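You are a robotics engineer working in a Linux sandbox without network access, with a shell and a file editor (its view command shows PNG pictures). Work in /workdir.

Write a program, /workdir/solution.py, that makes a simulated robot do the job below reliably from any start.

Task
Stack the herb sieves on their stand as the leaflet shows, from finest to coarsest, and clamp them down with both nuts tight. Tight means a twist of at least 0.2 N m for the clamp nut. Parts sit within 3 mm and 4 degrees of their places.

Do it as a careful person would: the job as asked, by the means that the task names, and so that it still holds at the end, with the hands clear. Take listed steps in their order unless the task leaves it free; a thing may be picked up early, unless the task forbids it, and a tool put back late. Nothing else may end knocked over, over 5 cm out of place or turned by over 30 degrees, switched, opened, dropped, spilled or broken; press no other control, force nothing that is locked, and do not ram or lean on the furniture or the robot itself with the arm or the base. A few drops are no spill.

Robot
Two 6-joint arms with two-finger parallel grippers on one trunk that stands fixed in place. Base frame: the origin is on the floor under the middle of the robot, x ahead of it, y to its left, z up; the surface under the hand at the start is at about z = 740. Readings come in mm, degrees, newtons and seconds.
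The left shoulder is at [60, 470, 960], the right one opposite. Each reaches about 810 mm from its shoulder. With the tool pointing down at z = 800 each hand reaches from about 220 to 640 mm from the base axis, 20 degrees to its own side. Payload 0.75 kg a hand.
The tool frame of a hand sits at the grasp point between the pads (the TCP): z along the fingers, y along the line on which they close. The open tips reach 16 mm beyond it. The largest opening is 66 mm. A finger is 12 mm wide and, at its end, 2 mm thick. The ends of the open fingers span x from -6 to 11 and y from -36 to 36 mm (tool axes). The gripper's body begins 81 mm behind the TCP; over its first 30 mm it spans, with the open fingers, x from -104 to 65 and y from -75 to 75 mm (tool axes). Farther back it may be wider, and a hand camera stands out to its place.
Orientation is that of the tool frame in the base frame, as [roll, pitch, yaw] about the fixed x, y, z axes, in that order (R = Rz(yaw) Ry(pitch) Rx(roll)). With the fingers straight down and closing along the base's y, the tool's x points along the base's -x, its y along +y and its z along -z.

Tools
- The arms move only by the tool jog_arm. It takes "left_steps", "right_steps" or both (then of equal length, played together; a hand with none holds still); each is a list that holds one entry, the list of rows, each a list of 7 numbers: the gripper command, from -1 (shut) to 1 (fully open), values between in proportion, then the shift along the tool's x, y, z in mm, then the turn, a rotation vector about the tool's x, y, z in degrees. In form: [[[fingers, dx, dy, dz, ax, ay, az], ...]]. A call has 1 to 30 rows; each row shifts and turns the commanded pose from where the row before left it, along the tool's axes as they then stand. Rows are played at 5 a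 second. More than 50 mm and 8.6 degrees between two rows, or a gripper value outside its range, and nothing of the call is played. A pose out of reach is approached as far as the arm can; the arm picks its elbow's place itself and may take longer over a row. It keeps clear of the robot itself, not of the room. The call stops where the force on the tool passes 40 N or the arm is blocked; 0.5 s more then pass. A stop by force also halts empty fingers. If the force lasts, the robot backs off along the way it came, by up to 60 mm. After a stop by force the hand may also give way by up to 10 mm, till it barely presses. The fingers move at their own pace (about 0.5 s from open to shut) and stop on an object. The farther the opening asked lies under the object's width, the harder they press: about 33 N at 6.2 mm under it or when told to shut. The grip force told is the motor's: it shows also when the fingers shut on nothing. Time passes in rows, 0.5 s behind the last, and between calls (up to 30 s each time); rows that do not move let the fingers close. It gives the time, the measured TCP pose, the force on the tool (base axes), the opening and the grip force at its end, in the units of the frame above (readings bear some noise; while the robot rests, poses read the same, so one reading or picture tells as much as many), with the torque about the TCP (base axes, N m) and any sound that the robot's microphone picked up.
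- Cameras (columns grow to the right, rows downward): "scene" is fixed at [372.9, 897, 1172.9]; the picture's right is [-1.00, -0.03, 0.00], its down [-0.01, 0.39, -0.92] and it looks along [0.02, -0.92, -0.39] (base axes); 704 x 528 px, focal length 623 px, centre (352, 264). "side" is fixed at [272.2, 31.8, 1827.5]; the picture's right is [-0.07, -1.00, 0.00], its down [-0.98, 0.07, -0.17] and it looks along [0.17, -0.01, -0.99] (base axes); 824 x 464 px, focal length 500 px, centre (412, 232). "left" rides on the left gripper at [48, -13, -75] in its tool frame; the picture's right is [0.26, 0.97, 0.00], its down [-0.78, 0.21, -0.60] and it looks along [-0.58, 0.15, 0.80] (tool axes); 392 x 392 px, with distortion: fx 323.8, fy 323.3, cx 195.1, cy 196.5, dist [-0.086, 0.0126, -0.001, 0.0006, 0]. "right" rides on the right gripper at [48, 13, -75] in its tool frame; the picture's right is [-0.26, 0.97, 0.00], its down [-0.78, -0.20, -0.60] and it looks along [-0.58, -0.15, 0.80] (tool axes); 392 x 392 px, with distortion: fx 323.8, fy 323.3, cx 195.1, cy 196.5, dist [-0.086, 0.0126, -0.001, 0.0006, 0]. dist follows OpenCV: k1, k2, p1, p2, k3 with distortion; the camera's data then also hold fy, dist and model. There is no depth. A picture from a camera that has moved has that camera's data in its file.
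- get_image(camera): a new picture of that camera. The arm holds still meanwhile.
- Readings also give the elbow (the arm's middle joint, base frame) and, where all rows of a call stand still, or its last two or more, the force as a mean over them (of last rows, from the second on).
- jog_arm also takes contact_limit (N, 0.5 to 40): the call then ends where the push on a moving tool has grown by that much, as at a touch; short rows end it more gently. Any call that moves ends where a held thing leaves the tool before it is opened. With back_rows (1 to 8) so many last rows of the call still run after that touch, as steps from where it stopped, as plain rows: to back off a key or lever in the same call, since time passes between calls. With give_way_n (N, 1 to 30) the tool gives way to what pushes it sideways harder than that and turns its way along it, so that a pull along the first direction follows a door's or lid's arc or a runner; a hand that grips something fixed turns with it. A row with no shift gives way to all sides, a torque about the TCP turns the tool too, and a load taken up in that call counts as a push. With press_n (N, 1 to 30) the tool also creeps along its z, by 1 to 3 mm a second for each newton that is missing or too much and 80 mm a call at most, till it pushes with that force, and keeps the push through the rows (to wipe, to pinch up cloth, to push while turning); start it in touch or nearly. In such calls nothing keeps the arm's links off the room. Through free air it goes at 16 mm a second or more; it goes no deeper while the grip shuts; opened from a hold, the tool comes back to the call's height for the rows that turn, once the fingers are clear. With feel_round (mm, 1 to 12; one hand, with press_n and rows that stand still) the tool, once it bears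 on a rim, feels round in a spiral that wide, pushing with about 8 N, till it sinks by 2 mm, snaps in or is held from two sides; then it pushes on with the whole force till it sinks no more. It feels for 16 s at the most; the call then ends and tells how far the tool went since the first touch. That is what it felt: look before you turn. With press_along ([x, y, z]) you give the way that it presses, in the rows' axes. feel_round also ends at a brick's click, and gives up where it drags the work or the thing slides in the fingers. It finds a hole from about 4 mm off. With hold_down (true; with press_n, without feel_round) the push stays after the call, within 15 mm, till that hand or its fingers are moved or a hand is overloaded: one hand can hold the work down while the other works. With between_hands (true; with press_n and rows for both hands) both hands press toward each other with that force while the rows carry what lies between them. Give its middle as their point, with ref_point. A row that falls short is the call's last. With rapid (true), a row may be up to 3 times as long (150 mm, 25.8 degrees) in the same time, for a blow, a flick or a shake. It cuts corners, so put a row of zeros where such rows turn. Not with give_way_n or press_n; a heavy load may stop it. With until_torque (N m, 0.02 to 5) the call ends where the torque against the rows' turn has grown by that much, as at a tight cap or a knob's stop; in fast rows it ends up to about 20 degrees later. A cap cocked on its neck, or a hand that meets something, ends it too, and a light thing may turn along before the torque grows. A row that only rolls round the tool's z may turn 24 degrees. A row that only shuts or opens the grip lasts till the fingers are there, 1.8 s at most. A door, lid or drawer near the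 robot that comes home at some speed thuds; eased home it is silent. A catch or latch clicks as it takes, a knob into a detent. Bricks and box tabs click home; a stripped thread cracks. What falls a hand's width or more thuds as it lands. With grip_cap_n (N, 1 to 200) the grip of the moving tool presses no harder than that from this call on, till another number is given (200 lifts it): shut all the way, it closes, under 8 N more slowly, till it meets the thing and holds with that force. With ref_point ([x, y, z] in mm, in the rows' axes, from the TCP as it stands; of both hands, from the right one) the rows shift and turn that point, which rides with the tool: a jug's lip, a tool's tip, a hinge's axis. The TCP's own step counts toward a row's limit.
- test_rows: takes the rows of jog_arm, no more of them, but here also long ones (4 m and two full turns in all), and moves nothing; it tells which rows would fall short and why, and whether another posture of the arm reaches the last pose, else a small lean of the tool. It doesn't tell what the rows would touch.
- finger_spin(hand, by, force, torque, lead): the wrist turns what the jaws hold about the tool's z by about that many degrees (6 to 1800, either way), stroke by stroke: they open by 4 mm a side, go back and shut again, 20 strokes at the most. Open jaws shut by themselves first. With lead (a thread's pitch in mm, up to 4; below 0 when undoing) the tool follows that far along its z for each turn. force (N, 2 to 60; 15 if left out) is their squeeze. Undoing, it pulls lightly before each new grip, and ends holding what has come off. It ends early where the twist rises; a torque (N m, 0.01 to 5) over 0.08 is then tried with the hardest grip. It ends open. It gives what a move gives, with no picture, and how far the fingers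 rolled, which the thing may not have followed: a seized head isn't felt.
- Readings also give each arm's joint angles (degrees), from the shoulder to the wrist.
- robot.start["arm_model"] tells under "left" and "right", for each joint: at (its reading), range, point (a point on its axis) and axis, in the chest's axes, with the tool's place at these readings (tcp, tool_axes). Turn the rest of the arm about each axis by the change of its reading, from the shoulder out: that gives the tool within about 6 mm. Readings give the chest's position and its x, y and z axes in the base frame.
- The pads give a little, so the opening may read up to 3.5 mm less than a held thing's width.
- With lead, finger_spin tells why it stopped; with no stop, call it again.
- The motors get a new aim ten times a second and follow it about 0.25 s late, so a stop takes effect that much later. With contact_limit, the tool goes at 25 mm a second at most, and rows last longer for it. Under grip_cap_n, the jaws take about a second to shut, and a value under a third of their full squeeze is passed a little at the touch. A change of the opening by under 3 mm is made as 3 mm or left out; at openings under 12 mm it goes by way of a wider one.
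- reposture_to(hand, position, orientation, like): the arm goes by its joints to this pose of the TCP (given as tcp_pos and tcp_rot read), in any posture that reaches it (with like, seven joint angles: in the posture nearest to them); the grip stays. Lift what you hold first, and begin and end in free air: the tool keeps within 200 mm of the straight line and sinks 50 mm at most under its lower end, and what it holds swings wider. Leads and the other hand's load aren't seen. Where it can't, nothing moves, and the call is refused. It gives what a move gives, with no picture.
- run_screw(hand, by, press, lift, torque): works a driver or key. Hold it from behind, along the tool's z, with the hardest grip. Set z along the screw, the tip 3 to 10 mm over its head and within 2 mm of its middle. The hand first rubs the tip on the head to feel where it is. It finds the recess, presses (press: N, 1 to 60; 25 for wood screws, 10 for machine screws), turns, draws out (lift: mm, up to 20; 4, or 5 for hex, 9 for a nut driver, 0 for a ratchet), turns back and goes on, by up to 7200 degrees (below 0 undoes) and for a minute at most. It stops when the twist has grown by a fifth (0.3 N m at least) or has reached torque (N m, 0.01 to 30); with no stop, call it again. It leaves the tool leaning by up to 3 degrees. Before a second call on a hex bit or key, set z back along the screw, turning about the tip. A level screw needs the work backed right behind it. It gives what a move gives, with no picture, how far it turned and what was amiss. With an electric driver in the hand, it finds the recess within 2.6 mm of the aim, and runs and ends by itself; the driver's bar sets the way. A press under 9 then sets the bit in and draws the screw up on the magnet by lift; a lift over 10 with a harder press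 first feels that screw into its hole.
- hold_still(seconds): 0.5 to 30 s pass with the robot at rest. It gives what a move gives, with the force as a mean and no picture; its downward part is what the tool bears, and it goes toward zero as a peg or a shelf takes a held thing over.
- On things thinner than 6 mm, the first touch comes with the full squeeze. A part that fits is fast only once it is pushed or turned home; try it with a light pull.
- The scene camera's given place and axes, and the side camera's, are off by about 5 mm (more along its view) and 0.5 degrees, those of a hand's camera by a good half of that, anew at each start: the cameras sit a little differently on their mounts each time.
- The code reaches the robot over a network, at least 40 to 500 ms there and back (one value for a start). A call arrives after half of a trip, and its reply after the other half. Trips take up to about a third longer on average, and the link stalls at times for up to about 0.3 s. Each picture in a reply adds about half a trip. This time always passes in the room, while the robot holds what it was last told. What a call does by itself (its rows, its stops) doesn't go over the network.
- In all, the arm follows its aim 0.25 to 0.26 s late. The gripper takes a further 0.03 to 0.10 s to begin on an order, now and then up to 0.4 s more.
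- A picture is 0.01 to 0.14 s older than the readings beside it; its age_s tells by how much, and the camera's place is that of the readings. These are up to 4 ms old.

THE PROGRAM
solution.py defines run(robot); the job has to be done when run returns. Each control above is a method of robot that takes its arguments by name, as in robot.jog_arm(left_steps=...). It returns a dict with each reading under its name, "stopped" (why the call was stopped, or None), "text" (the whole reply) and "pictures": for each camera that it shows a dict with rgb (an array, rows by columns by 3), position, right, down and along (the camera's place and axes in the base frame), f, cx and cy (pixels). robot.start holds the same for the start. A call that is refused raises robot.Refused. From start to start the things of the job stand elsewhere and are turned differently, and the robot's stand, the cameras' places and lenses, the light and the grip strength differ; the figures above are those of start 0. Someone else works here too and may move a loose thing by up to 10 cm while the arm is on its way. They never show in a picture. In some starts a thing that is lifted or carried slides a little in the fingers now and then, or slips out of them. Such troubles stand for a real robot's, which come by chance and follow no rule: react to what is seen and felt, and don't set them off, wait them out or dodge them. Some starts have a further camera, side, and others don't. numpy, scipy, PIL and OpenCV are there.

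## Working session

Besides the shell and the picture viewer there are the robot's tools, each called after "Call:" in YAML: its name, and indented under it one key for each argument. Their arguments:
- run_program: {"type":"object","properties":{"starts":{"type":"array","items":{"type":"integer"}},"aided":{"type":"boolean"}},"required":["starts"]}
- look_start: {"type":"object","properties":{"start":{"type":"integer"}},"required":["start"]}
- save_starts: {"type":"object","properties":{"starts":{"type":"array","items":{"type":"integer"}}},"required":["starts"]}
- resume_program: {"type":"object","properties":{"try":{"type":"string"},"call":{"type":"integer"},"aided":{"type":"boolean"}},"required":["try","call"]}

Start 0 reads:
time: 0.0
left_tcp_pos: [327.9, 130.8, 1019.4]
left_tcp_rot: [179.3, -0.6, 179.8]
left_contact_force: [0.4, -0.1, -0.7]
left_wrist_torque: [-0.05, 0.02, 0.04]
left_opening: 65.9
left_gripper_force: 0.1
left_joint angles: [51.7, 15.1, 0.0, 77.7, 0.0, 88.1, 51.5]
left_elbow: [144.0, 363.0, 1234.1]
right_tcp_pos: [323.1, -142.1, 1062.6]
right_tcp_rot: [-179.5, -0.5, -179.7]
right_contact_force: [0.7, -0.2, 0.4]
right_wrist_torque: [0.01, 0.06, 0.02]
right_opening: 65.9
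right_gripper_force: 0.0
right_joint angles: [51.2, 12.6, 0.0, 73.1, 0.1, 95.1, 50.9]
right_elbow: [137.9, -373.9, 1240.0]
chest position: [0.0, -0.0, 959.9]
chest axes: [[1.0, 0.0, 0.0], [0.0, 1.0, 0.0], [0.0, 0.0, 1.0]]
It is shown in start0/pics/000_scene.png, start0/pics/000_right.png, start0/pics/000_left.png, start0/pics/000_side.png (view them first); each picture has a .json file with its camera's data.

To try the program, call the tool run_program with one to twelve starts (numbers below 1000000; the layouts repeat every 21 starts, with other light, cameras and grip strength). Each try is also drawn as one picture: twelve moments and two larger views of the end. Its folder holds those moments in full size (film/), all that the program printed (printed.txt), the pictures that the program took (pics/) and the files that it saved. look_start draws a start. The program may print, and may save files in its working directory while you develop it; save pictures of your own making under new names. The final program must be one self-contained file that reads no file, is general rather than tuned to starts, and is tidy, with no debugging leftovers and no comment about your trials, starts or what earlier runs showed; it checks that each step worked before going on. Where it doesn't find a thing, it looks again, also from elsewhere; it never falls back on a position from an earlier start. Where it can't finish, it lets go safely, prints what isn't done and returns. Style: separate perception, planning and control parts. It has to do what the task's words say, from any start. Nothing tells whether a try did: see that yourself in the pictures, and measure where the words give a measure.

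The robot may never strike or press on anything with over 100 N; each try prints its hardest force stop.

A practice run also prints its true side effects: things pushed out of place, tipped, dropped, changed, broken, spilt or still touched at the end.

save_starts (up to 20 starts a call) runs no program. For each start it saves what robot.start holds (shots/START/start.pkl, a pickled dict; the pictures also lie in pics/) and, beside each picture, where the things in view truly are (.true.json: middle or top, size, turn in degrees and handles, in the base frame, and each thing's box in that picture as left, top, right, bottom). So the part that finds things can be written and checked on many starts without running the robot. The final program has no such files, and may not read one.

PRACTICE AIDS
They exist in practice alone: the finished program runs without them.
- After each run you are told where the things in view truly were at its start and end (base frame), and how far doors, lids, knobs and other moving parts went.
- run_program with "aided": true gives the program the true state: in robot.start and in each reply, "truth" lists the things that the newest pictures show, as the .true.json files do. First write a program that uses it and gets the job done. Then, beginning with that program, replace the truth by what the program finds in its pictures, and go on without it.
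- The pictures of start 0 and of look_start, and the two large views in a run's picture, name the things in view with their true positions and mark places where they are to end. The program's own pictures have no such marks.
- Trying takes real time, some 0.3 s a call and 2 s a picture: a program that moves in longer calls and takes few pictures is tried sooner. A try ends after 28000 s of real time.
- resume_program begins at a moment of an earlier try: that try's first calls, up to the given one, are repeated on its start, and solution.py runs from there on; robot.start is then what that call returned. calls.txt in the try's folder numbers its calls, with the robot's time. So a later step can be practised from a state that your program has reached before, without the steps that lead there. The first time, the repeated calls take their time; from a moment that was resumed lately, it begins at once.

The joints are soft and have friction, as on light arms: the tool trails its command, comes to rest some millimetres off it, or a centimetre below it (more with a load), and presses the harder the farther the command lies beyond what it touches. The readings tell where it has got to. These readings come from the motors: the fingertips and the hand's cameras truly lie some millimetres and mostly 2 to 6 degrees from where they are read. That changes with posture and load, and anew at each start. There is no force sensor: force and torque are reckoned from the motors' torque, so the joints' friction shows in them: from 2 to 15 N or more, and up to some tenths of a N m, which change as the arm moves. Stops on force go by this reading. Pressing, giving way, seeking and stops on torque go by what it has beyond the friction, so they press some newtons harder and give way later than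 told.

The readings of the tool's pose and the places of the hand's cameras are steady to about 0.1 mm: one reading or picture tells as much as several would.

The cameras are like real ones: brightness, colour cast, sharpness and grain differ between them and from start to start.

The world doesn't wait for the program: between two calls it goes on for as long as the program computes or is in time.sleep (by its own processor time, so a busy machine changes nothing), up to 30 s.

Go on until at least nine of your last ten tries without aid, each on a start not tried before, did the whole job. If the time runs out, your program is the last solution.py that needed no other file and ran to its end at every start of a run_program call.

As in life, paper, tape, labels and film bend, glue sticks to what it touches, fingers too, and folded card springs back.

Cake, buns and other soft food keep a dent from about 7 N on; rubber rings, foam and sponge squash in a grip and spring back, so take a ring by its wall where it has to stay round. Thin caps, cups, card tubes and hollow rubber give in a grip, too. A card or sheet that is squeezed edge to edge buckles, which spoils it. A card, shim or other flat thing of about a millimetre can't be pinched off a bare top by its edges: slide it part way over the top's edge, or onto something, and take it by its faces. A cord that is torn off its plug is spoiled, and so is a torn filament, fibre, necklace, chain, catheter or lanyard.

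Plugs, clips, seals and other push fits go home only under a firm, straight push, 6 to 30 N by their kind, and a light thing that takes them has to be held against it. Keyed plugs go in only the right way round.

```bash
cd /workdir; ls -laR . | head -50; cat start0/pics/*.json; nproc; free -g; python3 -V
```

```text
.:
total 16
drwxr-xr-x  4 agent agent 4096 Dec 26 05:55 .
drwxr-xr-x 22 root  root  4096 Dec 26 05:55 ..
drwxr-xr-x  2 agent agent 4096 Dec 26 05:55 pics
drwxr-xr-x  3 agent agent 4096 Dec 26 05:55 start0

./pics:
total 8
drwxr-xr-x 2 agent agent 4096 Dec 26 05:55 .
drwxr-xr-x 4 agent agent 4096 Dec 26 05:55 ..

./start0:
total 12
drwxr-xr-x 3 agent agent 4096 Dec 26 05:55 .
drwxr-xr-x 4 agent agent 4096 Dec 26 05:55 ..
drwxr-xr-x 2 agent agent 4096 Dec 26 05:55 pics

./start0/pics:
total 1492
drwxr-xr-x 2 agent agent   4096 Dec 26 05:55 .
drwxr-xr-x 3 agent agent   4096 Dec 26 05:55 ..
-rw-r--r-- 1 agent agent    273 Jan  1  1970 000_left.json
-rw-r--r-- 1 agent agent 219151 Jan  1  1970 000_left.png
-rw-r--r-- 1 agent agent    275 Jan  1  1970 000_right.json
-rw-r--r-- 1 agent agent 215289 Jan  1  1970 000_right.png
-rw-r--r-- 1 agent agent    197 Jan  1  1970 000_scene.json
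-rw-r--r-- 1 agent agent 461116 Jan  1  1970 000_scene.png
-rw-r--r-- 1 agent agent    196 Jan  1  1970 000_side.json
-rw-r--r-- 1 agent agent 598677 Jan  1  1970 000_side.png
{"position": [280.8, 117.0, 1093.8], "right": [-0.2535, 0.9673, 0.0133], "down": [0.7817, 0.1968, 0.5918], "along": [0.5698, 0.1604, -0.8061], "f": 323.8, "cx": 195.1, "cy": 196.5, "fy": 323.3, "dist": [-0.086, 0.0126, -0.001, 0.0006, 0], "model": "radial", "age_s": 0.032}{"position": [275.0, -129.3, 1137.2], "right": [0.2498, 0.9682, -0.0127], "down": [0.7819, -0.194, 0.5926], "along": [0.5712, -0.1579, -0.8054], "f": 323.8, "cx": 195.1, "cy": 196.5, "fy": 323.3, "dist": [-0.086, 0.0126, -0.001, 0.0006, 0], "model": "radial", "age_s": 0.045}{"position": [372.9, 897.0, 1172.9], "right": [-0.9996, -0.0267, 0.0], "down": [-0.0103, 0.3873, -0.9219], "along": [0.0246, -0.9216, -0.3874], "f": 622.6, "cx": 352.0, "cy": 264.0, "age_s": 0.075}{"position": [272.2, 31.8, 1827.5], "right": [-0.0723, -0.9974, 0.0], "down": [-0.9833, 0.0713, -0.1673], "along": [0.1669, -0.0121, -0.9859], "f": 500.5, "cx": 412.0, "cy": 232.0, "age_s": 0.123}2
               total        used        free      shared  buff/cache   available
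Mem:               3           0           3           0           0           3
Swap:              0           0           0
Python 3.13.15
```

View /workdir/start0/pics/000_scene.png

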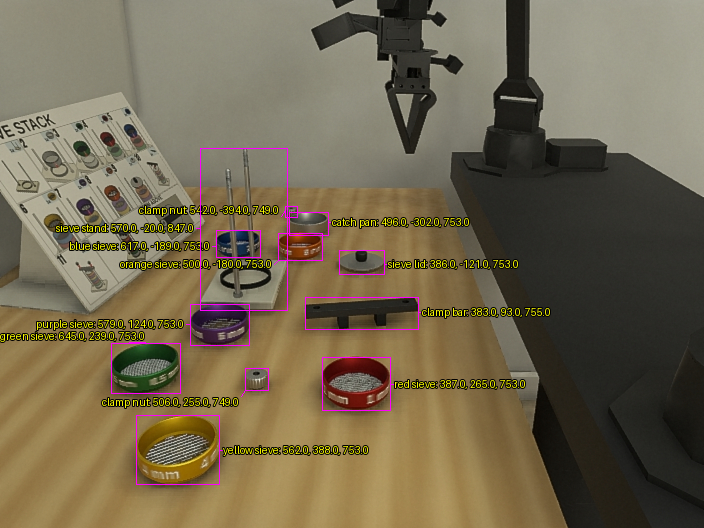

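View /workdir/start0/pics/000_right.png

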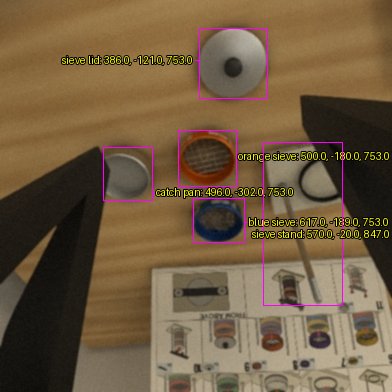

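View /workdir/start0/pics/000_left.png

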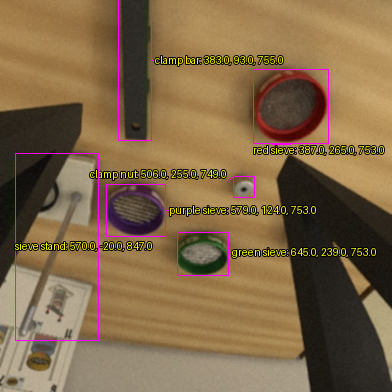

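View /workdir/start0/pics/000_side.png

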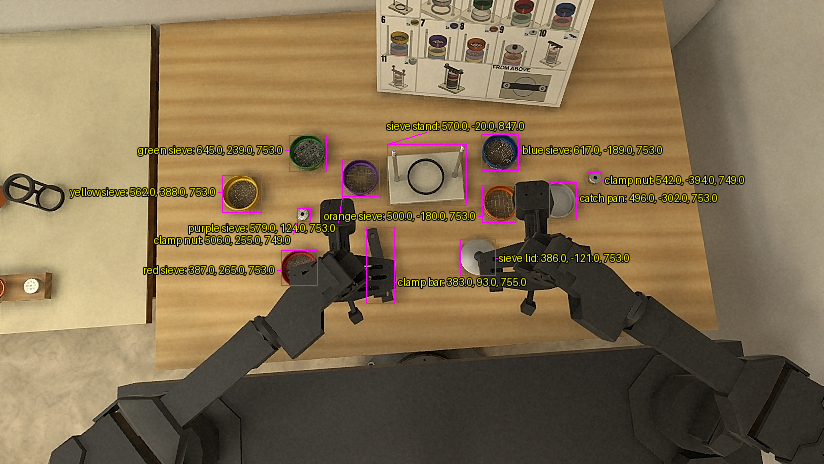

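Call:
save_starts:
  starts: [0,1,2,3,4,5,6,7,8,9,10,11,12,13,14,15,16,17,18,19]

```text
shots/0: start.pkl, pics/000_scene.true.json, pics/000_right.true.json, pics/000_left.true.json, pics/000_side.true.json
shots/1: start.pkl, pics/000_scene.true.json, pics/000_right.true.json, pics/000_left.true.json, pics/000_side.true.json
shots/2: start.pkl, pics/000_scene.true.json, pics/000_right.true.json, pics/000_left.true.json, pics/000_side.true.json
shots/3: start.pkl, pics/000_scene.true.json, pics/000_right.true.json, pics/000_left.true.json, pics/000_side.true.json
shots/4: start.pkl, pics/000_scene.true.json, pics/000_right.true.json, pics/000_left.true.json, pics/000_side.true.json
shots/5: start.pkl, pics/000_scene.true.json, pics/000_right.true.json, pics/000_left.true.json, pics/000_side.true.json
shots/6: start.pkl, pics/000_scene.true.json, pics/000_right.true.json, pics/000_left.true.json, pics/000_side.true.json
shots/7: start.pkl, pics/000_scene.true.json, pics/000_right.true.json, pics/000_left.true.json, pics/000_side.true.json
shots/8: start.pkl, pics/000_scene.true.json, pics/000_right.true.json, pics/000_left.true.json, pics/000_side.true.json
shots/9: start.pkl, pics/000_scene.true.json, pics/000_right.true.json, pics/000_left.true.json, pics/000_side.true.json
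shots/10: start.pkl, pics/000_scene.true.json, pics/000_right.true.json, pics/000_left.true.json, pics/000_side.true.json
shots/11: start.pkl, pics/000_scene.true.json, pics/000_right.true.json, pics/000_left.true.json, pics/000_side.true.json
shots/12: start.pkl, pics/000_scene.true.json, pics/000_right.true.json, pics/000_left.true.json, pics/000_side.true.json
shots/13: start.pkl, pics/000_scene.true.json, pics/000_right.true.json, pics/000_left.true.json, pics/000_side.true.json
shots/14: start.pkl, pics/000_scene.true.json, pics/000_right.true.json, pics/000_left.true.json, pics/000_side.true.json
shots/15: start.pkl, pics/000_scene.true.json, pics/000_right.true.json, pics/000_left.true.json, pics/000_side.true.json
shots/16: start.pkl, pics/000_scene.true.json, pics/000_right.true.json, pics/000_left.true.json, pics/000_side.true.json
shots/17: start.pkl, pics/000_scene.true.json, pics/000_right.true.json, pics/000_left.true.json, pics/000_side.true.json
shots/18: start.pkl, pics/000_scene.true.json, pics/000_right.true.json, pics/000_left.true.json, pics/000_side.true.json
shots/19: start.pkl, pics/000_scene.true.json, pics/000_right.true.json, pics/000_left.true.json, pics/000_side.true.json
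```

```bash
cd /workdir; ls shots/0/pics; cat shots/0/pics/000_scene.true.json; echo; python3 -c "
import pickle, pprint
d=pickle.load(open('shots/0/start.pkl','rb'))
for k,v in d.items():
    if k=='pictures':
        for c,p in v.items(): print(c,{a:(b if a!='rgb' else b.shape) for a,b in p.items()})
    else: print(k,repr(v))
"; pip list 2>/dev/null
```

```text
000_left.json
000_left.png
000_left.true.json
000_right.json
000_right.png
000_right.true.json
000_scene.json
000_scene.png
000_scene.true.json
000_side.json
000_side.png
000_side.true.json
{"time_s": 0.0, "things": [{"name": "catch pan", "centre": [496.0, -302.0, 753.0], "size": [80.0, 80.0, 26.0], "yaw": 66.0, "tilt": 0, "foot_top_z": [740.0, 766.0], "box": [289, 212, 328, 235]}, {"name": "green sieve", "centre": [645.0, 239.0, 753.0], "size": [80.0, 80.0, 26.0], "yaw": 104.0, "tilt": 0, "foot_top_z": [740.0, 766.0], "box": [111, 343, 180, 393]}, {"name": "red sieve", "centre": [387.0, 265.0, 753.0], "size": [80.0, 80.0, 26.0], "yaw": 95.0, "tilt": 0, "foot_top_z": [740.0, 766.0], "box": [322, 357, 390, 410]}, {"name": "blue sieve", "centre": [617.0, -189.0, 753.0], "size": [80.0, 80.0, 26.0], "yaw": -161.0, "tilt": 0, "foot_top_z": [740.0, 766.0], "box": [216, 230, 260, 257]}, {"name": "yellow sieve", "centre": [562.0, 388.0, 753.0], "size": [80.0, 80.0, 26.0], "yaw": -147.0, "tilt": 0, "foot_top_z": [740.0, 766.0], "box": [136, 415, 219, 484]}, {"name": "purple sieve", "centre": [579.0, 124.0, 753.0], "size": [80.0, 80.0, 26.0], "yaw": -97.0, "tilt": 0, "foot_top_z": [740.0, 766.0], "box": [190, 304, 249, 345]}, {"name": "orange sieve", "centre": [500.0, -180.0, 753.0], "size": [80.0, 80.0, 26.0], "yaw": -90.0, "tilt": 0, "foot_top_z": [740.0, 766.0], "box": [278, 233, 322, 260]}, {"name": "sieve lid", "centre":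 [386.0, -121.0, 753.0], "size": [79.0, 79.0, 27.0], "yaw": 40.0, "tilt": 0, "foot_top_z": [740.0, 767.0], "box": [339, 250, 384, 274]}, {"name": "clamp bar", "centre": [383.0, 93.0, 755.0], "size": [160.0, 24.0, 31.0], "yaw": -170.0, "tilt": 0, "foot_top_z": [740.0, 771.0], "box": [305, 297, 418, 329]}, {"name": "clamp nut", "centre": [506.0, 255.0, 749.0], "size": [27.0, 25.0, 18.0], "yaw": -75.0, "tilt": 0, "foot_top_z": [740.0, 758.0], "box": [245, 368, 268, 390]}, {"name": "clamp nut", "centre": [542.0, -394.0, 749.0], "size": [27.0, 25.0, 18.0], "yaw": -166.0, "tilt": 0, "foot_top_z": [740.0, 758.0], "box": [285, 206, 297, 217]}, {"name": "sieve stand", "centre": [570.0, -20.0, 847.0], "size": [164.0, 110.0, 214.0], "yaw": -90.0, "tilt": 0, "foot_top_z": [740.0, 954.0], "box": [200, 148, 287, 310]}]}
stopped None
text 'time: 0.0\nleft_tcp_pos: [327.9, 130.8, 1019.4]\nleft_tcp_rot: [179.3, -0.6, 179.8]\nleft_contact_force: [0.4, -0.1, -0.7]\nleft_wrist_torque: [-0.05, 0.02, 0.04]\nleft_opening: 65.9\nleft_gripper_force: 0.1\nleft_joint angles: [51.7, 15.1, 0.0, 77.7, 0.0, 88.1, 51.5]\nleft_elbow: [144.0, 363.0, 1234.1]\nright_tcp_pos: [323.1, -142.1, 1062.6]\nright_tcp_rot: [-179.5, -0.5, -179.7]\nright_contact_force: [0.7, -0.2, 0.4]\nright_wrist_torque: [0.01, 0.06, 0.02]\nright_opening: 65.9\nright_gripper_force: 0.0\nright_joint angles: [51.2, 12.6, 0.0, 73.1, 0.1, 95.1, 50.9]\nright_elbow: [137.9, -373.9, 1240.0]\nchest position: [0.0, -0.0, 959.9]\nchest axes: [[1.0, 0.0, 0.0], [0.0, 1.0, 0.0], [0.0, 0.0, 1.0]]'
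time 0.0
left_tcp_pos [327.9, 130.8, 1019.4]
left_tcp_rot [179.3, -0.6, 179.8]
left_contact_force [0.4, -0.1, -0.7]
left_wrist_torque [-0.05, 0.02, 0.04]
left_opening 65.9
left_gripper_force 0.1
left_joint angles [51.7, 15.1, 0.0, 77.7, 0.0, 88.1, 51.5]
left_elbow [144.0, 363.0, 1234.1]
right_tcp_pos [323.1, -142.1, 1062.6]
right_tcp_rot [-179.5, -0.5, -179.7]
right_contact_force [0.7, -0.2, 0.4]
right_wrist_torque [0.01, 0.06, 0.02]
right_opening 65.9
right_gripper_force 0.0
right_joint angles [51.2, 12.6, 0.0, 73.1, 0.1, 95.1, 50.9]
right_elbow [137.9, -373.9, 1240.0]
chest position [0.0, -0.0, 959.9]
chest axes [[1.0, 0.0, 0.0], [0.0, 1.0, 0.0], [0.0, 0.0, 1.0]]
scene {'position': array([ 372.9,  897. , 1172.9]), 'right': array([-0.9996, -0.0267,  0.    ]), 'down': array([-0.0103,  0.3873, -0.9219]), 'along': array([ 0.0246, -0.9216, -0.3874]), 'f': 622.6, 'cx': 352.0, 'cy': 264.0, 'age_s': 0.075, 'rgb': (528, 704, 3)}
right {'position': array([ 275. , -129.3, 1137.2]), 'right': array([ 0.2498,  0.9682, -0.0127]), 'down': array([ 0.7819, -0.194 ,  0.5926]), 'along': array([ 0.5712, -0.1579, -0.8054]), 'f': 323.8, 'cx': 195.1, 'cy': 196.5, 'fy': 323.3, 'dist': array([-0.086 ,  0.0126, -0.001 ,  0.0006,  0.    ]), 'model': 'radial', 'age_s': 0.045, 'rgb': (392, 392, 3)}
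left {'position': array([ 280.8,  117. , 1093.8]), 'right': array([-0.2535,  0.9673,  0.0133]), 'down': array([0.7817, 0.1968, 0.5918]), 'along': array([ 0.5698,  0.1604, -0.8061]), 'f': 323.8, 'cx': 195.1, 'cy': 196.5, 'fy': 323.3, 'dist': array([-0.086 ,  0.0126, -0.001 ,  0.0006,  0.    ]), 'model': 'radial', 'age_s': 0.032, 'rgb': (392, 392, 3)}
side {'position': array([ 272.2,   31.8, 1827.5]), 'right': array([-0.0723, -0.9974,  0.    ]), 'down': array([-0.9833,  0.0713, -0.1673]), 'along': array([ 0.1669, -0.0121, -0.9859]), 'f': 500.5, 'cx': 412.0, 'cy': 232.0, 'age_s': 0.123, 'rgb': (464, 824, 3)}
arm_model {'left': {'at': [51.7, 15.15, 0.0, 77.74, 0.02, 88.06, 51.48], 'range': [[-175.0, 175.0], [-104.0, 70.0], [0.0, 0.0], [2.0, 178.0], [-175.0, 175.0], [-105.0, 126.0], [-175.0, 175.0]], 'point': [[60.0, 470.0, -48.0], [60.0, 470.0, 0.0], [60.0, 470.0, 0.0], [144.2, 363.4, 274.0], [268.0, 206.6, 263.9], [329.9, 128.2, 258.9], [328.8, 129.6, 154.2]], 'axis': [[0.0, 0.0, -1.0], [0.7848, 0.6198, 0.0], [0.0, 0.0, 0.0], [0.7848, 0.6198, 0.0], [-0.619, 0.7838, 0.0504], [0.7848, 0.6198, -0.0004], [0.0105, -0.0127, 0.9999]], 'slides': [False, False, False, False, False, False, False], 'tcp': [327.9, 130.8, 59.2], 'tool_axes': [[-0.9999, 0.003, 0.0098], [0.0031, 0.9999, 0.0127], [-0.0097, 0.0127, -0.9999]]}, 'right': {'at': [51.21, 12.64, 0.0, 73.08, 0.09, 95.06, 50.85], 'range': [[-175.0, 175.0], [-104.0, 70.0], [0.0, 0.0], [2.0, 178.0], [-175.0, 175.0], [-105.0, 126.0], [-175.0, 175.0]], 'point': [[60.0, -470.0, -48.1], [60.0, -470.0, 0.0], [60.0, -470.0, 0.0], [137.5, -373.6, 279.7], [262.4, -218.1, 294.7], [324.9, -140.4, 302.1], [323.9, -141.4, 197.4]], 'axis': [[0.0, 0.0, 1.0], [-0.7795, 0.6264, 0.0], [0.0, 0.0, 0.0], [-0.7795, 0.6264, 0.0], [0.6247, 0.7773, 0.0748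], [-0.7795, 0.6263, 0.0015], [-0.0095, -0.0095, -0.9999]], 'slides': [False, False, False, False, False, False, False], 'tcp': [323.1, -142.3, 102.4], 'tool_axes': [[-0.9999, -0.0056, 0.0088], [-0.0057, 0.9999, -0.0094], [-0.0087, -0.0095, -0.9999]]}}
```

Call:
save_starts:
  starts: [20,21,22,23,24,25,26,27,28,29,30,31,32,33,34,35,36,37,38,39]

```text
shots/20: start.pkl, pics/000_scene.true.json, pics/000_right.true.json, pics/000_left.true.json, pics/000_side.true.json
shots/21: start.pkl, pics/000_scene.true.json, pics/000_right.true.json, pics/000_left.true.json, pics/000_side.true.json
shots/22: start.pkl, pics/000_scene.true.json, pics/000_right.true.json, pics/000_left.true.json, pics/000_side.true.json
shots/23: start.pkl, pics/000_scene.true.json, pics/000_right.true.json, pics/000_left.true.json, pics/000_side.true.json
shots/24: start.pkl, pics/000_scene.true.json, pics/000_right.true.json, pics/000_left.true.json, pics/000_side.true.json
shots/25: start.pkl, pics/000_scene.true.json, pics/000_right.true.json, pics/000_left.true.json, pics/000_side.true.json
shots/26: start.pkl, pics/000_scene.true.json, pics/000_right.true.json, pics/000_left.true.json, pics/000_side.true.json
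shots/27: start.pkl, pics/000_scene.true.json, pics/000_right.true.json, pics/000_left.true.json, pics/000_side.true.json
shots/28: start.pkl, pics/000_scene.true.json, pics/000_right.true.json, pics/000_left.true.json, pics/000_side.true.json
shots/29: start.pkl, pics/000_scene.true.json, pics/000_right.true.json, pics/000_left.true.json, pics/000_side.true.json
shots/30: start.pkl, pics/000_scene.true.json, pics/000_right.true.json, pics/000_left.true.json, pics/000_side.true.json
shots/31: start.pkl, pics/000_scene.true.json, pics/000_right.true.json, pics/000_left.true.json, pics/000_side.true.json
shots/32: start.pkl, pics/000_scene.true.json, pics/000_right.true.json, pics/000_left.true.json, pics/000_side.true.json
shots/33: start.pkl, pics/000_scene.true.json, pics/000_right.true.json, pics/000_left.true.json, pics/000_side.true.json
shots/34: start.pkl, pics/000_scene.true.json, pics/000_right.true.json, pics/000_left.true.json, pics/000_side.true.json
shots/35: start.pkl, pics/000_scene.true.json, pics/000_right.true.json, pics/000_left.true.json, pics/000_side.true.json
shots/36: start.pkl, pics/000_scene.true.json, pics/000_right.true.json, pics/000_left.true.json, pics/000_side.true.json
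shots/37: start.pkl, pics/000_scene.true.json, pics/000_right.true.json, pics/000_left.true.json, pics/000_side.true.json
shots/38: start.pkl, pics/000_scene.true.json, pics/000_right.true.json, pics/000_left.true.json, pics/000_side.true.json
shots/39: start.pkl, pics/000_scene.true.json, pics/000_right.true.json, pics/000_left.true.json, pics/000_side.true.json
```

```bash
cd /workdir; mkdir -p dev v; cat > dev/mont.py <<'EOF'
import sys, cv2, numpy as np
def montage(ims, cols, out, scale=1.0):
    ims=[cv2.imread(i) if isinstance(i,str) else i for i in ims]
    ims=[cv2.resize(i,None,fx=scale,fy=scale,interpolation=cv2.INTER_AREA if scale<1 else cv2.INTER_CUBIC) for i in ims]
    h=max(i.shape[0] for i in ims); w=max(i.shape[1] for i in ims)
    rows=(len(ims)+cols-1)//cols
    M=np.zeros((rows*h,cols*w,3),np.uint8)
    for k,i in enumerate(ims):
        r,c=divmod(k,cols); M[r*h:r*h+i.shape[0],c*w:c*w+i.shape[1]]=i
    cv2.imwrite(out,M)
if __name__=='__main__':
    montage(sys.argv[4:],int(sys.argv[2]),sys.argv[1],float(sys.argv[3]))
EOF
python3 dev/mont.py v/a.png 3 0.8 $(for i in 1 2 3 4 5 6 7 8 9; do echo shots/$i/pics/000_scene.png; done)
python3 - <<'EOF'
import json,pickle,glob
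import numpy as np
for s in range(40):
    d=pickle.load(open(f'shots/{s}/start.pkl','rb'))
    T={}
    for f in glob.glob(f'shots/{s}/pics/*.true.json'):
        for t in json.load(open(f))['things']:
            T[(t['name'],tuple(t['centre']))]=t
    print(s, list(d['pictures']), d['left_tcp_pos'], d['right_tcp_pos'], d['chest position'], d['pictures']['scene']['position'], d['pictures']['scene']['f'])
    if s<23:
      print('    ', '; '.join(f"{t['name'].replace(' sieve','')} {t['centre'][0]:.0f},{t['centre'][1]:.0f}" + (f" z{t['foot_top_z']} yaw{t['yaw']} {t['size']}" if t['name'] in('sieve stand','clamp bar') else '') for k,t in sorted(T.items())))
EOF
```

```text
0 ['scene', 'right', 'left', 'side'] [327.9, 130.8, 1019.4] [323.1, -142.1, 1062.6] [0.0, -0.0, 959.9] [ 372.9  897.  1172.9] 622.6
     blue 617,-189; catch pan 496,-302; clamp bar 383,93 z[740.0, 771.0] yaw-170.0 [160.0, 24.0, 31.0]; clamp nut 506,255; clamp nut 542,-394; green 645,239; orange 500,-180; purple 579,124; red 387,265; sieve lid 386,-121; sieve stand 570,-20 z[740.0, 954.0] yaw-90.0 [164.0, 110.0, 214.0]; yellow 562,388
1 ['scene', 'right', 'left', 'side'] [349.2, 46.0, 983.8] [346.3, -233.1, 1009.7] [-0.0, -0.1, 959.8] [ 190.5  854.5 1136.3] 646.2
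     blue 650,-183; catch pan 348,-248; clamp bar 372,-132 z[740.0, 771.0] yaw155.0 [160.0, 24.0, 31.0]; clamp nut 514,354; clamp nut 572,-427; green 355,24; orange 349,-382; purple 621,154; red 337,168; sieve lid 626,-299; sieve stand 570,-20 z[740.0, 954.0] yaw-90.0 [164.0, 110.0, 214.0]; yellow 727,233
2 ['scene', 'right', 'left', 'side'] [367.6, 331.3, 1069.6] [344.3, -70.1, 960.4] [0.1, 0.0, 960.1] [-153.8 1077.9 1435.1] 725.3
     blue 434,-393; catch pan 324,-124; clamp bar 420,71 z[740.0, 771.0] yaw-88.0 [160.0, 24.0, 31.0]; clamp nut 523,320; clamp nut 610,84; green 320,238; orange 321,56; purple 674,194; red 412,426; sieve lid 591,-227; sieve stand 520,80 z[740.0, 954.0] yaw-90.0 [164.0, 110.0, 214.0]; yellow 641,330
3 ['scene', 'right', 'left', 'side'] [341.1, 241.6, 1081.3] [336.1, -107.2, 1035.7] [0.1, 0.1, 960.0] [  78.4  980.  1325.2] 628.5
     blue 427,-259; catch pan 269,-20; clamp bar 411,58 z[740.0, 771.0] yaw-103.0 [160.0, 24.0, 31.0]; clamp nut 284,-270; clamp nut 372,287; green 447,277; orange 558,-142; purple 577,193; red 406,509; sieve lid 584,-400; sieve stand 520,30 z[740.0, 954.0] yaw-90.0 [164.0, 110.0, 214.0]; yellow 600,323
4 ['scene', 'right', 'left', 'side'] [383.2, 163.9, 961.8] [373.6, -185.3, 1014.3] [-0.3, -0.1, 960.2] [ -10.5  940.5 1075.7] 717.2
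     blue 659,-319; catch pan 392,-332; clamp bar 377,-43 z[740.0, 771.0] yaw139.0 [160.0, 24.0, 31.0]; clamp nut 527,-324; clamp nut 558,245; green 328,108; orange 385,-181; purple 697,203; red 472,303; sieve lid 609,-167; sieve stand 570,30 z[740.0, 954.0] yaw-90.0 [164.0, 110.0, 214.0]; yellow 566,466
5 ['scene', 'right', 'left', 'side'] [345.2, 65.6, 960.8] [362.6, -254.6, 995.9] [0.0, 0.1, 959.8] [  80.5  734.4 1119.6] 685.9
     blue 620,-418; catch pan 405,-459; clamp bar 653,-165 z[740.0, 771.0] yaw-103.0 [160.0, 24.0, 31.0]; clamp nut 386,4; clamp nut 618,-292; green 387,-208; orange 360,-335; purple 536,-8; red 446,274; sieve lid 493,-578; sieve stand 520,-170 z[740.0, 954.0] yaw-90.0 [164.0, 110.0, 214.0]; yellow 479,121
6 ['scene', 'right', 'left', 'side'] [339.8, 92.6, 985.1] [352.3, -224.1, 1069.8] [0.0, -0.0, 960.0] [ 140.9 1071.7 1139.7] 725.3
     blue 594,-368; catch pan 670,-123; clamp bar 362,-201 z[740.0, 771.0] yaw-177.0 [160.0, 24.0, 31.0]; clamp nut 305,-146; clamp nut 569,-30; green 489,-18; orange 382,-326; purple 342,-50; red 374,161; sieve lid 385,-481; sieve stand 520,-170 z[740.0, 954.0] yaw-90.0 [164.0, 110.0, 214.0]; yellow 650,98
7 ['scene', 'right', 'left', 'side'] [311.5, 166.9, 1084.6] [328.2, -128.9, 1029.3] [-0.1, -0.0, 960.1] [ 262.   945.4 1179.8] 645.3
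     blue 540,-115; catch pan 572,-371; clamp bar 406,-150 z[740.0, 771.0] yaw-75.0 [160.0, 24.0, 31.0]; clamp nut 376,233; clamp nut 456,-400; green 479,224; orange 361,143; purple 638,201; red 540,330; sieve lid 541,-249; sieve stand 520,30 z[740.0, 954.0] yaw-90.0 [164.0, 110.0, 214.0]; yellow 360,411
8 ['scene', 'right', 'left', 'side'] [338.5, 98.2, 1000.6] [382.6, -300.4, 1019.3] [-0.0, 0.2, 960.0] [  95.6  869.3 1082.1] 725.3
     blue 636,-156; catch pan 321,-317; clamp bar 416,-92 z[740.0, 771.0] yaw77.0 [160.0, 24.0, 31.0]; clamp nut 405,91; clamp nut 524,-423; green 728,235; orange 466,-247; purple 588,139; red 357,344; sieve lid 631,-310; sieve stand 520,-70 z[740.0, 954.0] yaw-90.0 [164.0, 110.0, 214.0]; yellow 367,197
9 ['scene', 'right', 'left', 'side'] [317.5, 155.3, 1041.9] [326.6, -132.0, 1013.9] [0.0, -0.1, 959.9] [  29.7  709.9 1164.5] 725.3
     blue 561,-364; catch pan 497,-246; clamp bar 368,-126 z[740.0, 771.0] yaw-169.0 [160.0, 24.0, 31.0]; clamp nut 332,-66; clamp nut 418,265; green 324,129; orange 567,-129; purple 693,114; red 510,229; sieve lid 609,-239; sieve stand 520,30 z[740.0, 954.0] yaw-90.0 [164.0, 110.0, 214.0]; yellow 683,259
10 ['scene', 'right', 'left', 'side'] [346.4, 63.1, 960.1] [341.8, -240.4, 1080.6] [-0.3, 0.1, 960.1] [  85.9  729.3 1246.2] 634.6
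     blue 574,-215; catch pan 378,-319; clamp bar 415,-173 z[740.0, 771.0] yaw38.0 [160.0, 24.0, 31.0]; clamp nut 420,105; clamp nut 598,-443; green 385,6; orange 488,-520; purple 673,117; red 391,191; sieve lid 673,-241; sieve stand 570,-70 z[740.0, 954.0] yaw-90.0 [164.0, 110.0, 214.0]; yellow 522,318
11 ['scene', 'right', 'left', 'side'] [312.5, 165.9, 1082.2] [270.4, -100.4, 1074.5] [0.1, -0.1, 960.0] [-180.3 1129.2 1475.2] 725.3
     blue 604,-118; catch pan 271,-250; clamp bar 396,52 z[740.0, 771.0] yaw61.0 [160.0, 24.0, 31.0]; clamp nut 455,-189; clamp nut 488,433; green 455,185; orange 277,-4; purple 565,219; red 440,324; sieve lid 592,-301; sieve stand 520,30 z[740.0, 954.0] yaw-90.0 [164.0, 110.0, 214.0]; yellow 678,221
12 ['scene', 'right', 'left', 'side'] [346.7, 331.1, 1003.4] [349.0, -50.0, 1015.4] [-0.0, 0.1, 960.0] [ 151.6  992.9 1097.6] 725.1
     blue 273,29; catch pan 534,-294; clamp bar 362,374 z[740.0, 771.0] yaw8.0 [160.0, 24.0, 31.0]; clamp nut 610,444; clamp nut 667,120; green 271,174; orange 395,78; purple 526,-38; red 376,283; sieve lid 563,-168; sieve stand 520,130 z[740.0, 954.0] yaw-90.0 [164.0, 110.0, 214.0]; yellow 331,486
13 ['scene', 'right', 'left', 'side'] [362.2, 207.2, 1016.0] [376.6, -178.0, 989.6] [0.3, -0.2, 959.9] [ 401.4  946.9 1071.6] 699.8
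     blue 601,-144; catch pan 359,-307; clamp bar 432,32 z[740.0, 771.0] yaw-87.0 [160.0, 24.0, 31.0]; clamp nut 541,195; clamp nut 600,-256; green 273,175; leaflet 798,-158; orange 316,-62; purple 657,136; red 343,336; sieve lid 441,-165; sieve stand 520,30 z[740.0, 954.0] yaw-90.0 [164.0, 110.0, 214.0]; yellow 591,345
14 ['scene', 'right', 'left', 'side'] [338.0, 101.0, 1005.1] [309.5, -169.4, 1092.4] [0.2, -0.2, 960.1] [ -58.8 1144.5 1298.4] 725.3
     blue 581,-209; catch pan 406,-278; clamp bar 285,41 z[740.0, 771.0] yaw59.0 [160.0, 24.0, 31.0]; clamp nut 470,269; clamp nut 505,-496; green 412,110; orange 417,-146; purple 694,141; red 617,374; sieve lid 629,-335; sieve stand 570,-20 z[740.0, 954.0] yaw-90.0 [164.0, 110.0, 214.0]; yellow 555,164
15 ['scene', 'right', 'left', 'side'] [348.5, 229.8, 1015.2] [282.0, -61.1, 1037.4] [0.1, 0.1, 960.0] [  15.8  819.5 1288.6] 702.9
     blue 290,-301; catch pan 354,-198; clamp bar 414,243 z[740.0, 771.0] yaw-41.0 [160.0, 24.0, 31.0]; clamp nut 461,-161; clamp nut 643,181; green 676,289; orange 387,12; purple 611,-103; red 273,324; sieve lid 586,-239; sieve stand 520,80 z[740.0, 954.0] yaw-90.0 [164.0, 110.0, 214.0]; yellow 403,408
16 ['scene', 'right', 'left', 'side'] [377.0, 178.8, 1008.1] [324.6, -139.5, 1060.1] [0.0, -0.1, 960.1] [ 142.4  930.  1117.5] 688.9
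     blue 523,-139; catch pan 281,-346; clamp bar 679,232 z[740.0, 771.0] yaw22.0 [160.0, 24.0, 31.0]; clamp nut 379,-283; clamp nut 512,391; green 323,106; orange 363,-176; purple 660,89; red 454,191; sieve lid 523,-254; sieve stand 520,30 z[740.0, 954.0] yaw-90.0 [164.0, 110.0, 214.0]; yellow 681,380
17 ['scene', 'right', 'left', 'side'] [332.3, 119.2, 1017.6] [316.8, -156.4, 1074.7] [-0.0, 0.1, 959.9] [ 573.8  896.4 1143.2] 674.3
     blue 610,-175; catch pan 517,-334; clamp bar 431,71 z[740.0, 771.0] yaw-90.0 [160.0, 24.0, 31.0]; clamp nut 368,-353; clamp nut 379,406; green 354,234; orange 313,74; purple 654,150; red 486,233; sieve lid 389,-142; sieve stand 520,30 z[740.0, 954.0] yaw-90.0 [164.0, 110.0, 214.0]; yellow 612,318
18 ['scene', 'right', 'left', 'side'] [326.5, 134.6, 1025.6] [323.9, -139.9, 999.9] [-0.0, 0.0, 960.0] [  93.2  774.9 1296.4] 677.8
     blue 678,-134; catch pan 618,-395; clamp bar 459,214 z[740.0, 771.0] yaw73.0 [160.0, 24.0, 31.0]; clamp nut 551,212; clamp nut 597,-190; green 752,349; orange 399,-61; purple 705,206; red 566,371; sieve lid 599,-266; sieve stand 620,30 z[740.0, 954.0] yaw-90.0 [164.0, 110.0, 214.0]; yellow 374,55
19 ['scene', 'right', 'left', 'side'] [356.9, 217.3, 1063.6] [268.9, -104.7, 1075.5] [-0.2, 0.0, 959.9] [ 124.6  906.2 1101. ] 720.7
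     blue 541,-139; catch pan 507,-269; clamp bar 316,-60 z[740.0, 771.0] yaw162.0 [160.0, 24.0, 31.0]; clamp nut 297,-137; clamp nut 487,367; green 496,182; orange 381,99; purple 655,201; red 271,324; sieve lid 375,-369; sieve stand 520,30 z[740.0, 954.0] yaw-90.0 [164.0, 110.0, 214.0]; yellow 599,347
20 ['scene', 'right', 'left', 'side'] [372.0, 188.3, 1024.5] [335.9, -107.6, 1031.3] [-0.0, 0.0, 960.1] [ 181.9  856.5 1134.9] 710.4
     blue 641,-132; catch pan 388,-134; clamp bar 471,13 z[740.0, 771.0] yaw99.0 [160.0, 24.0, 31.0]; clamp nut 336,58; clamp nut 508,-332; green 441,174; orange 532,-162; purple 629,185; red 385,287; sieve lid 670,-253; sieve stand 570,30 z[740.0, 954.0] yaw-90.0 [164.0, 110.0, 214.0]; yellow 623,350
21 ['scene', 'right', 'left', 'side'] [276.1, 85.0, 1068.7] [309.5, -169.8, 1053.8] [-0.1, -0.0, 959.9] [ 334.4  910.8 1094.8] 667.5
     blue 617,-189; catch pan 496,-302; clamp bar 383,93 z[740.0, 771.0] yaw-170.0 [160.0, 24.0, 31.0]; clamp nut 506,255; clamp nut 542,-394; green 645,239; orange 500,-180; purple 579,124; red 387,265; sieve lid 386,-121; sieve stand 570,-20 z[740.0, 954.0] yaw-90.0 [164.0, 110.0, 214.0]; yellow 562,388
22 ['scene', 'right', 'left', 'side'] [287.3, 20.1, 1045.6] [378.3, -327.2, 1064.7] [0.0, -0.1, 960.1] [ 226.1  852.  1179.8] 643.4
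     blue 650,-183; catch pan 348,-248; clamp bar 372,-132 z[740.0, 771.0] yaw155.0 [160.0, 24.0, 31.0]; clamp nut 515,354; clamp nut 572,-428; green 355,24; orange 349,-382; purple 621,154; red 337,168; sieve lid 626,-299; sieve stand 570,-20 z[740.0, 954.0] yaw-90.0 [164.0, 110.0, 214.0]; yellow 727,233
23 ['scene', 'right', 'left', 'side'] [318.5, 270.9, 1088.4] [346.8, -61.2, 1013.0] [-0.0, -0.0, 959.9] [  65.4 1172.4 1418.9] 725.3
24 ['scene', 'right', 'left', 'side'] [445.8, 289.9, 992.9] [335.2, -109.6, 1012.7] [0.0, 0.2, 959.9] [ 322.8 1062.  1206. ] 698.1
25 ['scene', 'right', 'left', 'side'] [276.2, 84.8, 1068.0] [316.4, -156.5, 1025.9] [0.2, -0.1, 960.2] [  13.7  895.4 1274.2] 719.2
26 ['scene', 'right', 'left', 'side'] [349.8, 30.7, 959.9] [403.9, -352.3, 1024.9] [0.2, 0.1, 960.1] [ 272.1  793.8 1062. ] 688.7
27 ['scene', 'right', 'left', 'side'] [347.6, 55.7, 960.3] [387.2, -279.6, 1067.1] [0.1, 0.0, 960.1] [ 677.8  679.6 1224.4] 650.9
28 ['scene', 'right', 'left', 'side'] [326.5, 133.7, 990.5] [309.5, -170.7, 1049.3] [-0.1, -0.1, 960.0] [  48.2 1226.1 1328.4] 725.3
29 ['scene', 'right', 'left', 'side'] [336.4, 105.3, 998.1] [376.3, -268.2, 1058.3] [0.1, 0.2, 960.0] [ 627.6  891.9 1153. ] 583.5
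30 ['scene', 'right', 'left', 'side'] [261.2, 124.6, 1086.5] [251.2, -653.1, 981.9] [0.1, -0.0, 960.0] [-143.4 1446.4 1237. ] 725.3
31 ['scene', 'right', 'left', 'side'] [350.6, 35.4, 1007.4] [386.4, -361.5, 1073.5] [0.0, -0.3, 960.0] [  39.  1033.5 1438. ] 725.3
32 ['scene', 'right', 'left', 'side'] [359.9, 211.8, 1010.0] [325.5, -135.7, 1051.5] [-0.1, 0.1, 960.0] [ 397.9 1285.8 1411.6] 725.3
33 ['scene', 'right', 'left', 'side'] [359.5, 315.7, 1035.6] [305.4, -572.3, 1054.9] [-0.1, -0.0, 960.0] [ 823.5 1229.5 1401.1] 725.3
34 ['scene', 'right', 'left', 'side'] [313.9, 161.9, 1082.1] [336.6, -103.1, 1012.5] [-0.1, -0.0, 959.8] [ 612.2 1224.9 1328.8] 725.3
35 ['scene', 'right', 'left', 'side'] [326.4, 134.8, 1006.4] [381.0, -167.2, 990.1] [0.1, -0.0, 960.0] [  20.4  792.2 1262.1] 588.5
36 ['scene', 'right', 'left', 'side'] [317.4, 271.5, 1067.8] [350.5, -34.4, 959.9] [-0.1, 0.0, 959.9] [ 185.3  922.9 1162. ] 665.5
37 ['scene', 'right', 'left', 'side'] [262.5, 122.1, 1088.7] [335.0, -111.1, 1025.4] [-0.0, -0.0, 960.1] [  31.2  869.2 1200.7] 599.0
38 ['scene', 'right', 'left', 'side'] [385.1, 159.7, 961.4] [328.5, -128.9, 1050.7] [-0.0, 0.1, 960.0] [ 636.7  883.  1133.7] 686.9
39 ['scene', 'right', 'left', 'side'] [266.5, 112.1, 1062.4] [378.9, -173.9, 997.8] [-0.1, 0.0, 960.0] [  98.3  807.5 1228.4] 638.4
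```

View /workdir/v/a.png

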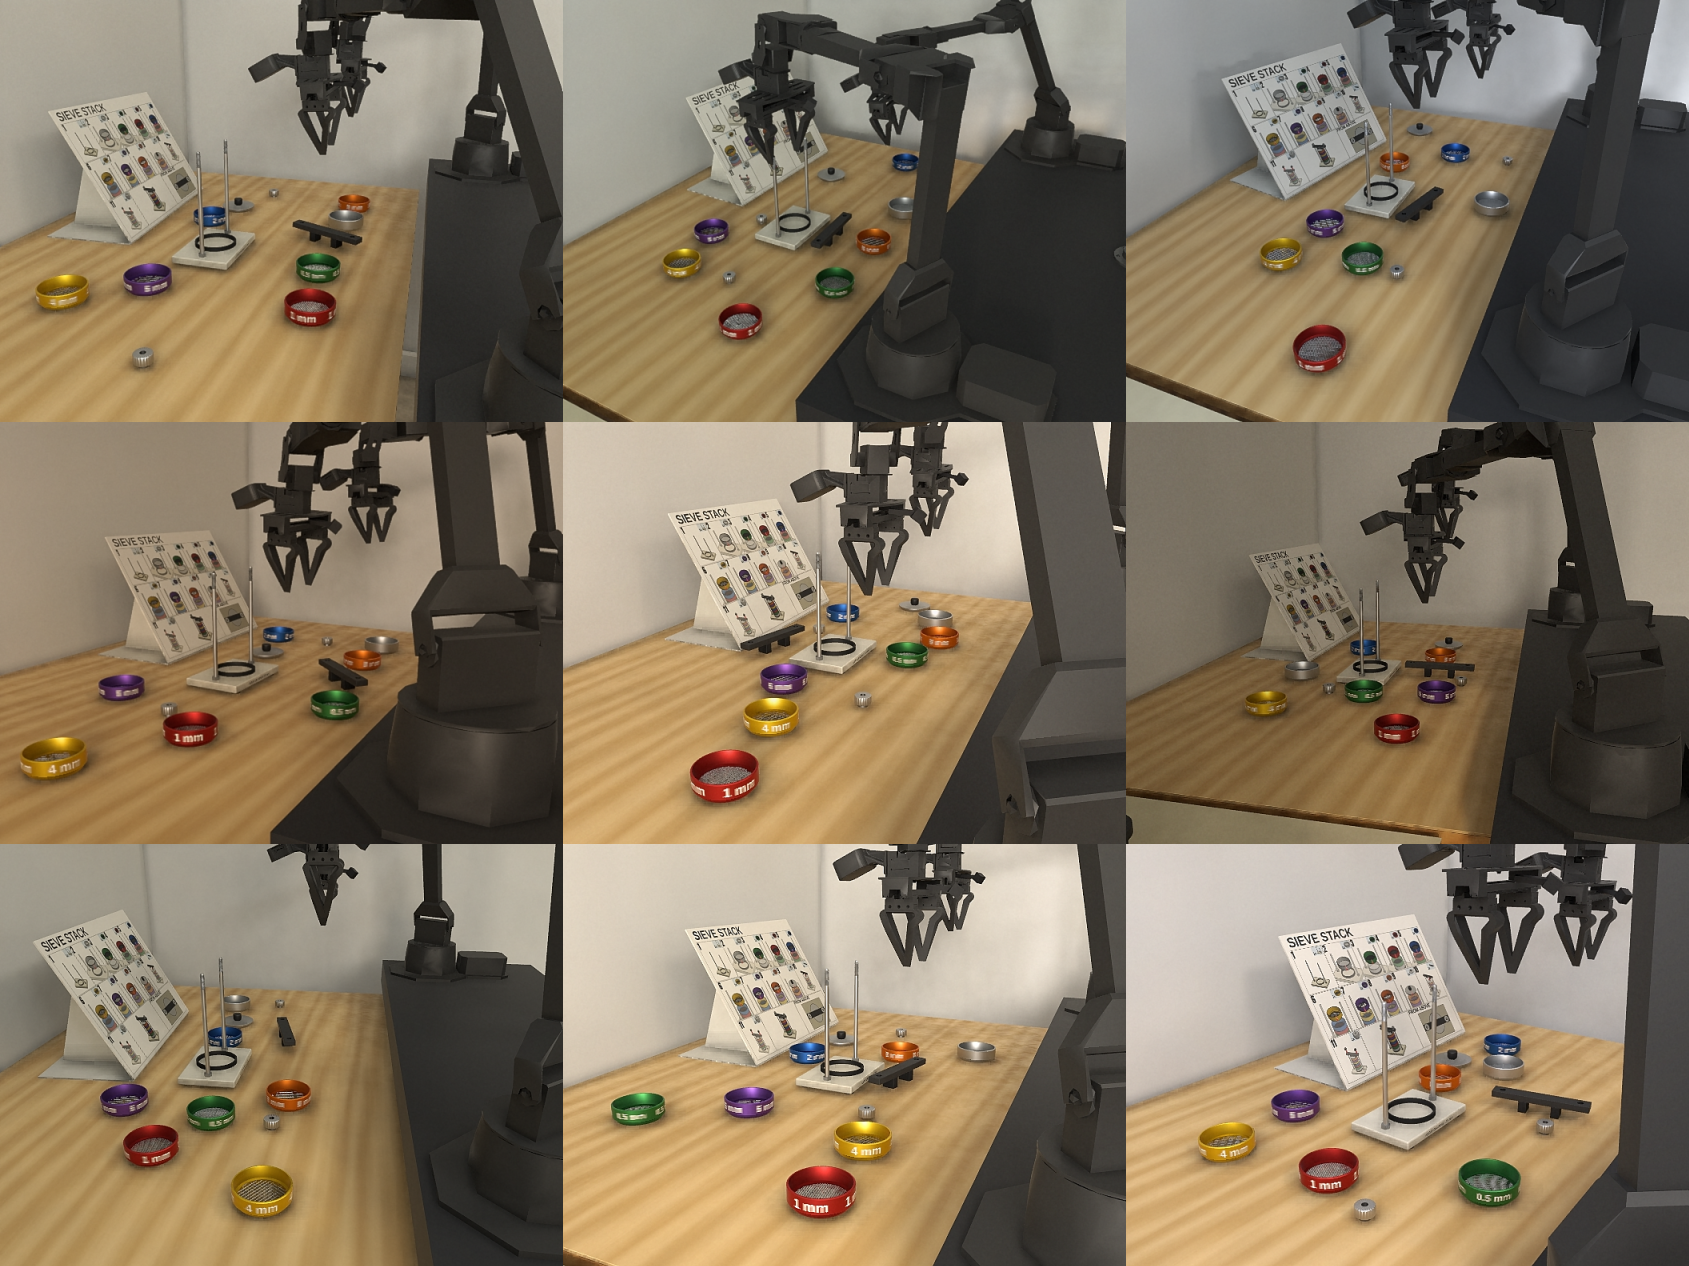

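```bash
cd /workdir; python3 dev/mont.py v/a.png 2 1.0 $(for i in 1 2 5 12 18 6; do echo shots/$i/pics/000_side.png; done); python3 - <<'EOF'
import json,glob
for s in range(40):
    for f in glob.glob(f'/workdir/shots/{s}/pics/*.true.json'):
        for t in json.load(open(f))['things']:
            if t['name'] not in ('catch pan','green sieve','red sieve','blue sieve','yellow sieve','purple sieve','orange sieve','sieve lid','clamp bar','clamp nut','sieve stand') or len(t)>7: print(s,f,t)
EOF
```

```text
13 /workdir/shots/13/pics/000_side.true.json {'name': 'leaflet', 'centre': [798.0, -158.0, 873.0], 'size': [420.0, 193.0, 265.0], 'yaw': -81.0, 'tilt': 0, 'foot_top_z': [740.0, 1005.0], 'box': [283, 60, 414, 212]}
13 /workdir/shots/13/pics/000_scene.true.json {'name': 'leaflet', 'centre': [798.0, -158.0, 873.0], 'size': [420.0, 193.0, 265.0], 'yaw': -81.0, 'tilt': 0, 'foot_top_z': [740.0, 1005.0], 'box': [0, 134, 139, 355]}
13 /workdir/shots/13/pics/000_right.true.json {'name': 'leaflet', 'centre': [798.0, -158.0, 873.0], 'size': [420.0, 193.0, 265.0], 'yaw': -81.0, 'tilt': 0, 'foot_top_z': [740.0, 1005.0], 'box': [122, 230, 400, 400]}
13 /workdir/shots/13/pics/000_left.true.json {'name': 'leaflet', 'centre': [798.0, -158.0, 873.0], 'size': [420.0, 193.0, 265.0], 'yaw': -81.0, 'tilt': 0, 'foot_top_z': [740.0, 1005.0], 'box': [20, 267, 37, 294]}
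26 /workdir/shots/26/pics/000_side.true.json {'name': 'leaflet', 'centre': [805.0, -326.0, 873.0], 'size': [420.0, 193.0, 265.0], 'yaw': -88.0, 'tilt': 0, 'foot_top_z': [740.0, 1005.0], 'box': [285, 0, 474, 190]}
26 /workdir/shots/26/pics/000_scene.true.json {'name': 'leaflet', 'centre': [805.0, -326.0, 873.0], 'size': [420.0, 193.0, 265.0], 'yaw': -88.0, 'tilt': 0, 'foot_top_z': [740.0, 1005.0], 'box': [26, 113, 228, 310]}
26 /workdir/shots/26/pics/000_right.true.json {'name': 'leaflet', 'centre': [805.0, -326.0, 873.0], 'size': [420.0, 193.0, 265.0], 'yaw': -88.0, 'tilt': 0, 'foot_top_z': [740.0, 1005.0], 'box': [139, 219, 400, 400]}
26 /workdir/shots/26/pics/000_left.true.json {'name': 'leaflet', 'centre': [805.0, -326.0, 873.0], 'size': [420.0, 193.0, 265.0], 'yaw': -88.0, 'tilt': 0, 'foot_top_z': [740.0, 1005.0], 'box': [-9, 279, 24, 343]}
36 /workdir/shots/36/pics/000_side.true.json {'name': 'leaflet', 'centre': [787.0, -24.0, 873.0], 'size': [420.0, 193.0, 265.0], 'yaw': -92.0, 'tilt': 0, 'foot_top_z': [740.0, 1005.0], 'box': [524, 7, 763, 254]}
36 /workdir/shots/36/pics/000_scene.true.json {'name': 'leaflet', 'centre': [787.0, -24.0, 873.0], 'size': [420.0, 193.0, 265.0], 'yaw': -92.0, 'tilt': 0, 'foot_top_z': [740.0, 1005.0], 'box': [26, 91, 268, 321]}
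36 /workdir/shots/36/pics/000_right.true.json {'name': 'leaflet', 'centre': [787.0, -24.0, 873.0], 'size': [420.0, 193.0, 265.0], 'yaw': -92.0, 'tilt': 0, 'foot_top_z': [740.0, 1005.0], 'box': [167, 274, 399, 401]}
36 /workdir/shots/36/pics/000_left.true.json {'name': 'leaflet', 'centre': [787.0, -24.0, 873.0], 'size': [420.0, 193.0, 265.0], 'yaw': -92.0, 'tilt': 0, 'foot_top_z': [740.0, 1005.0], 'box': [-10, 227, 102, 399]}
```

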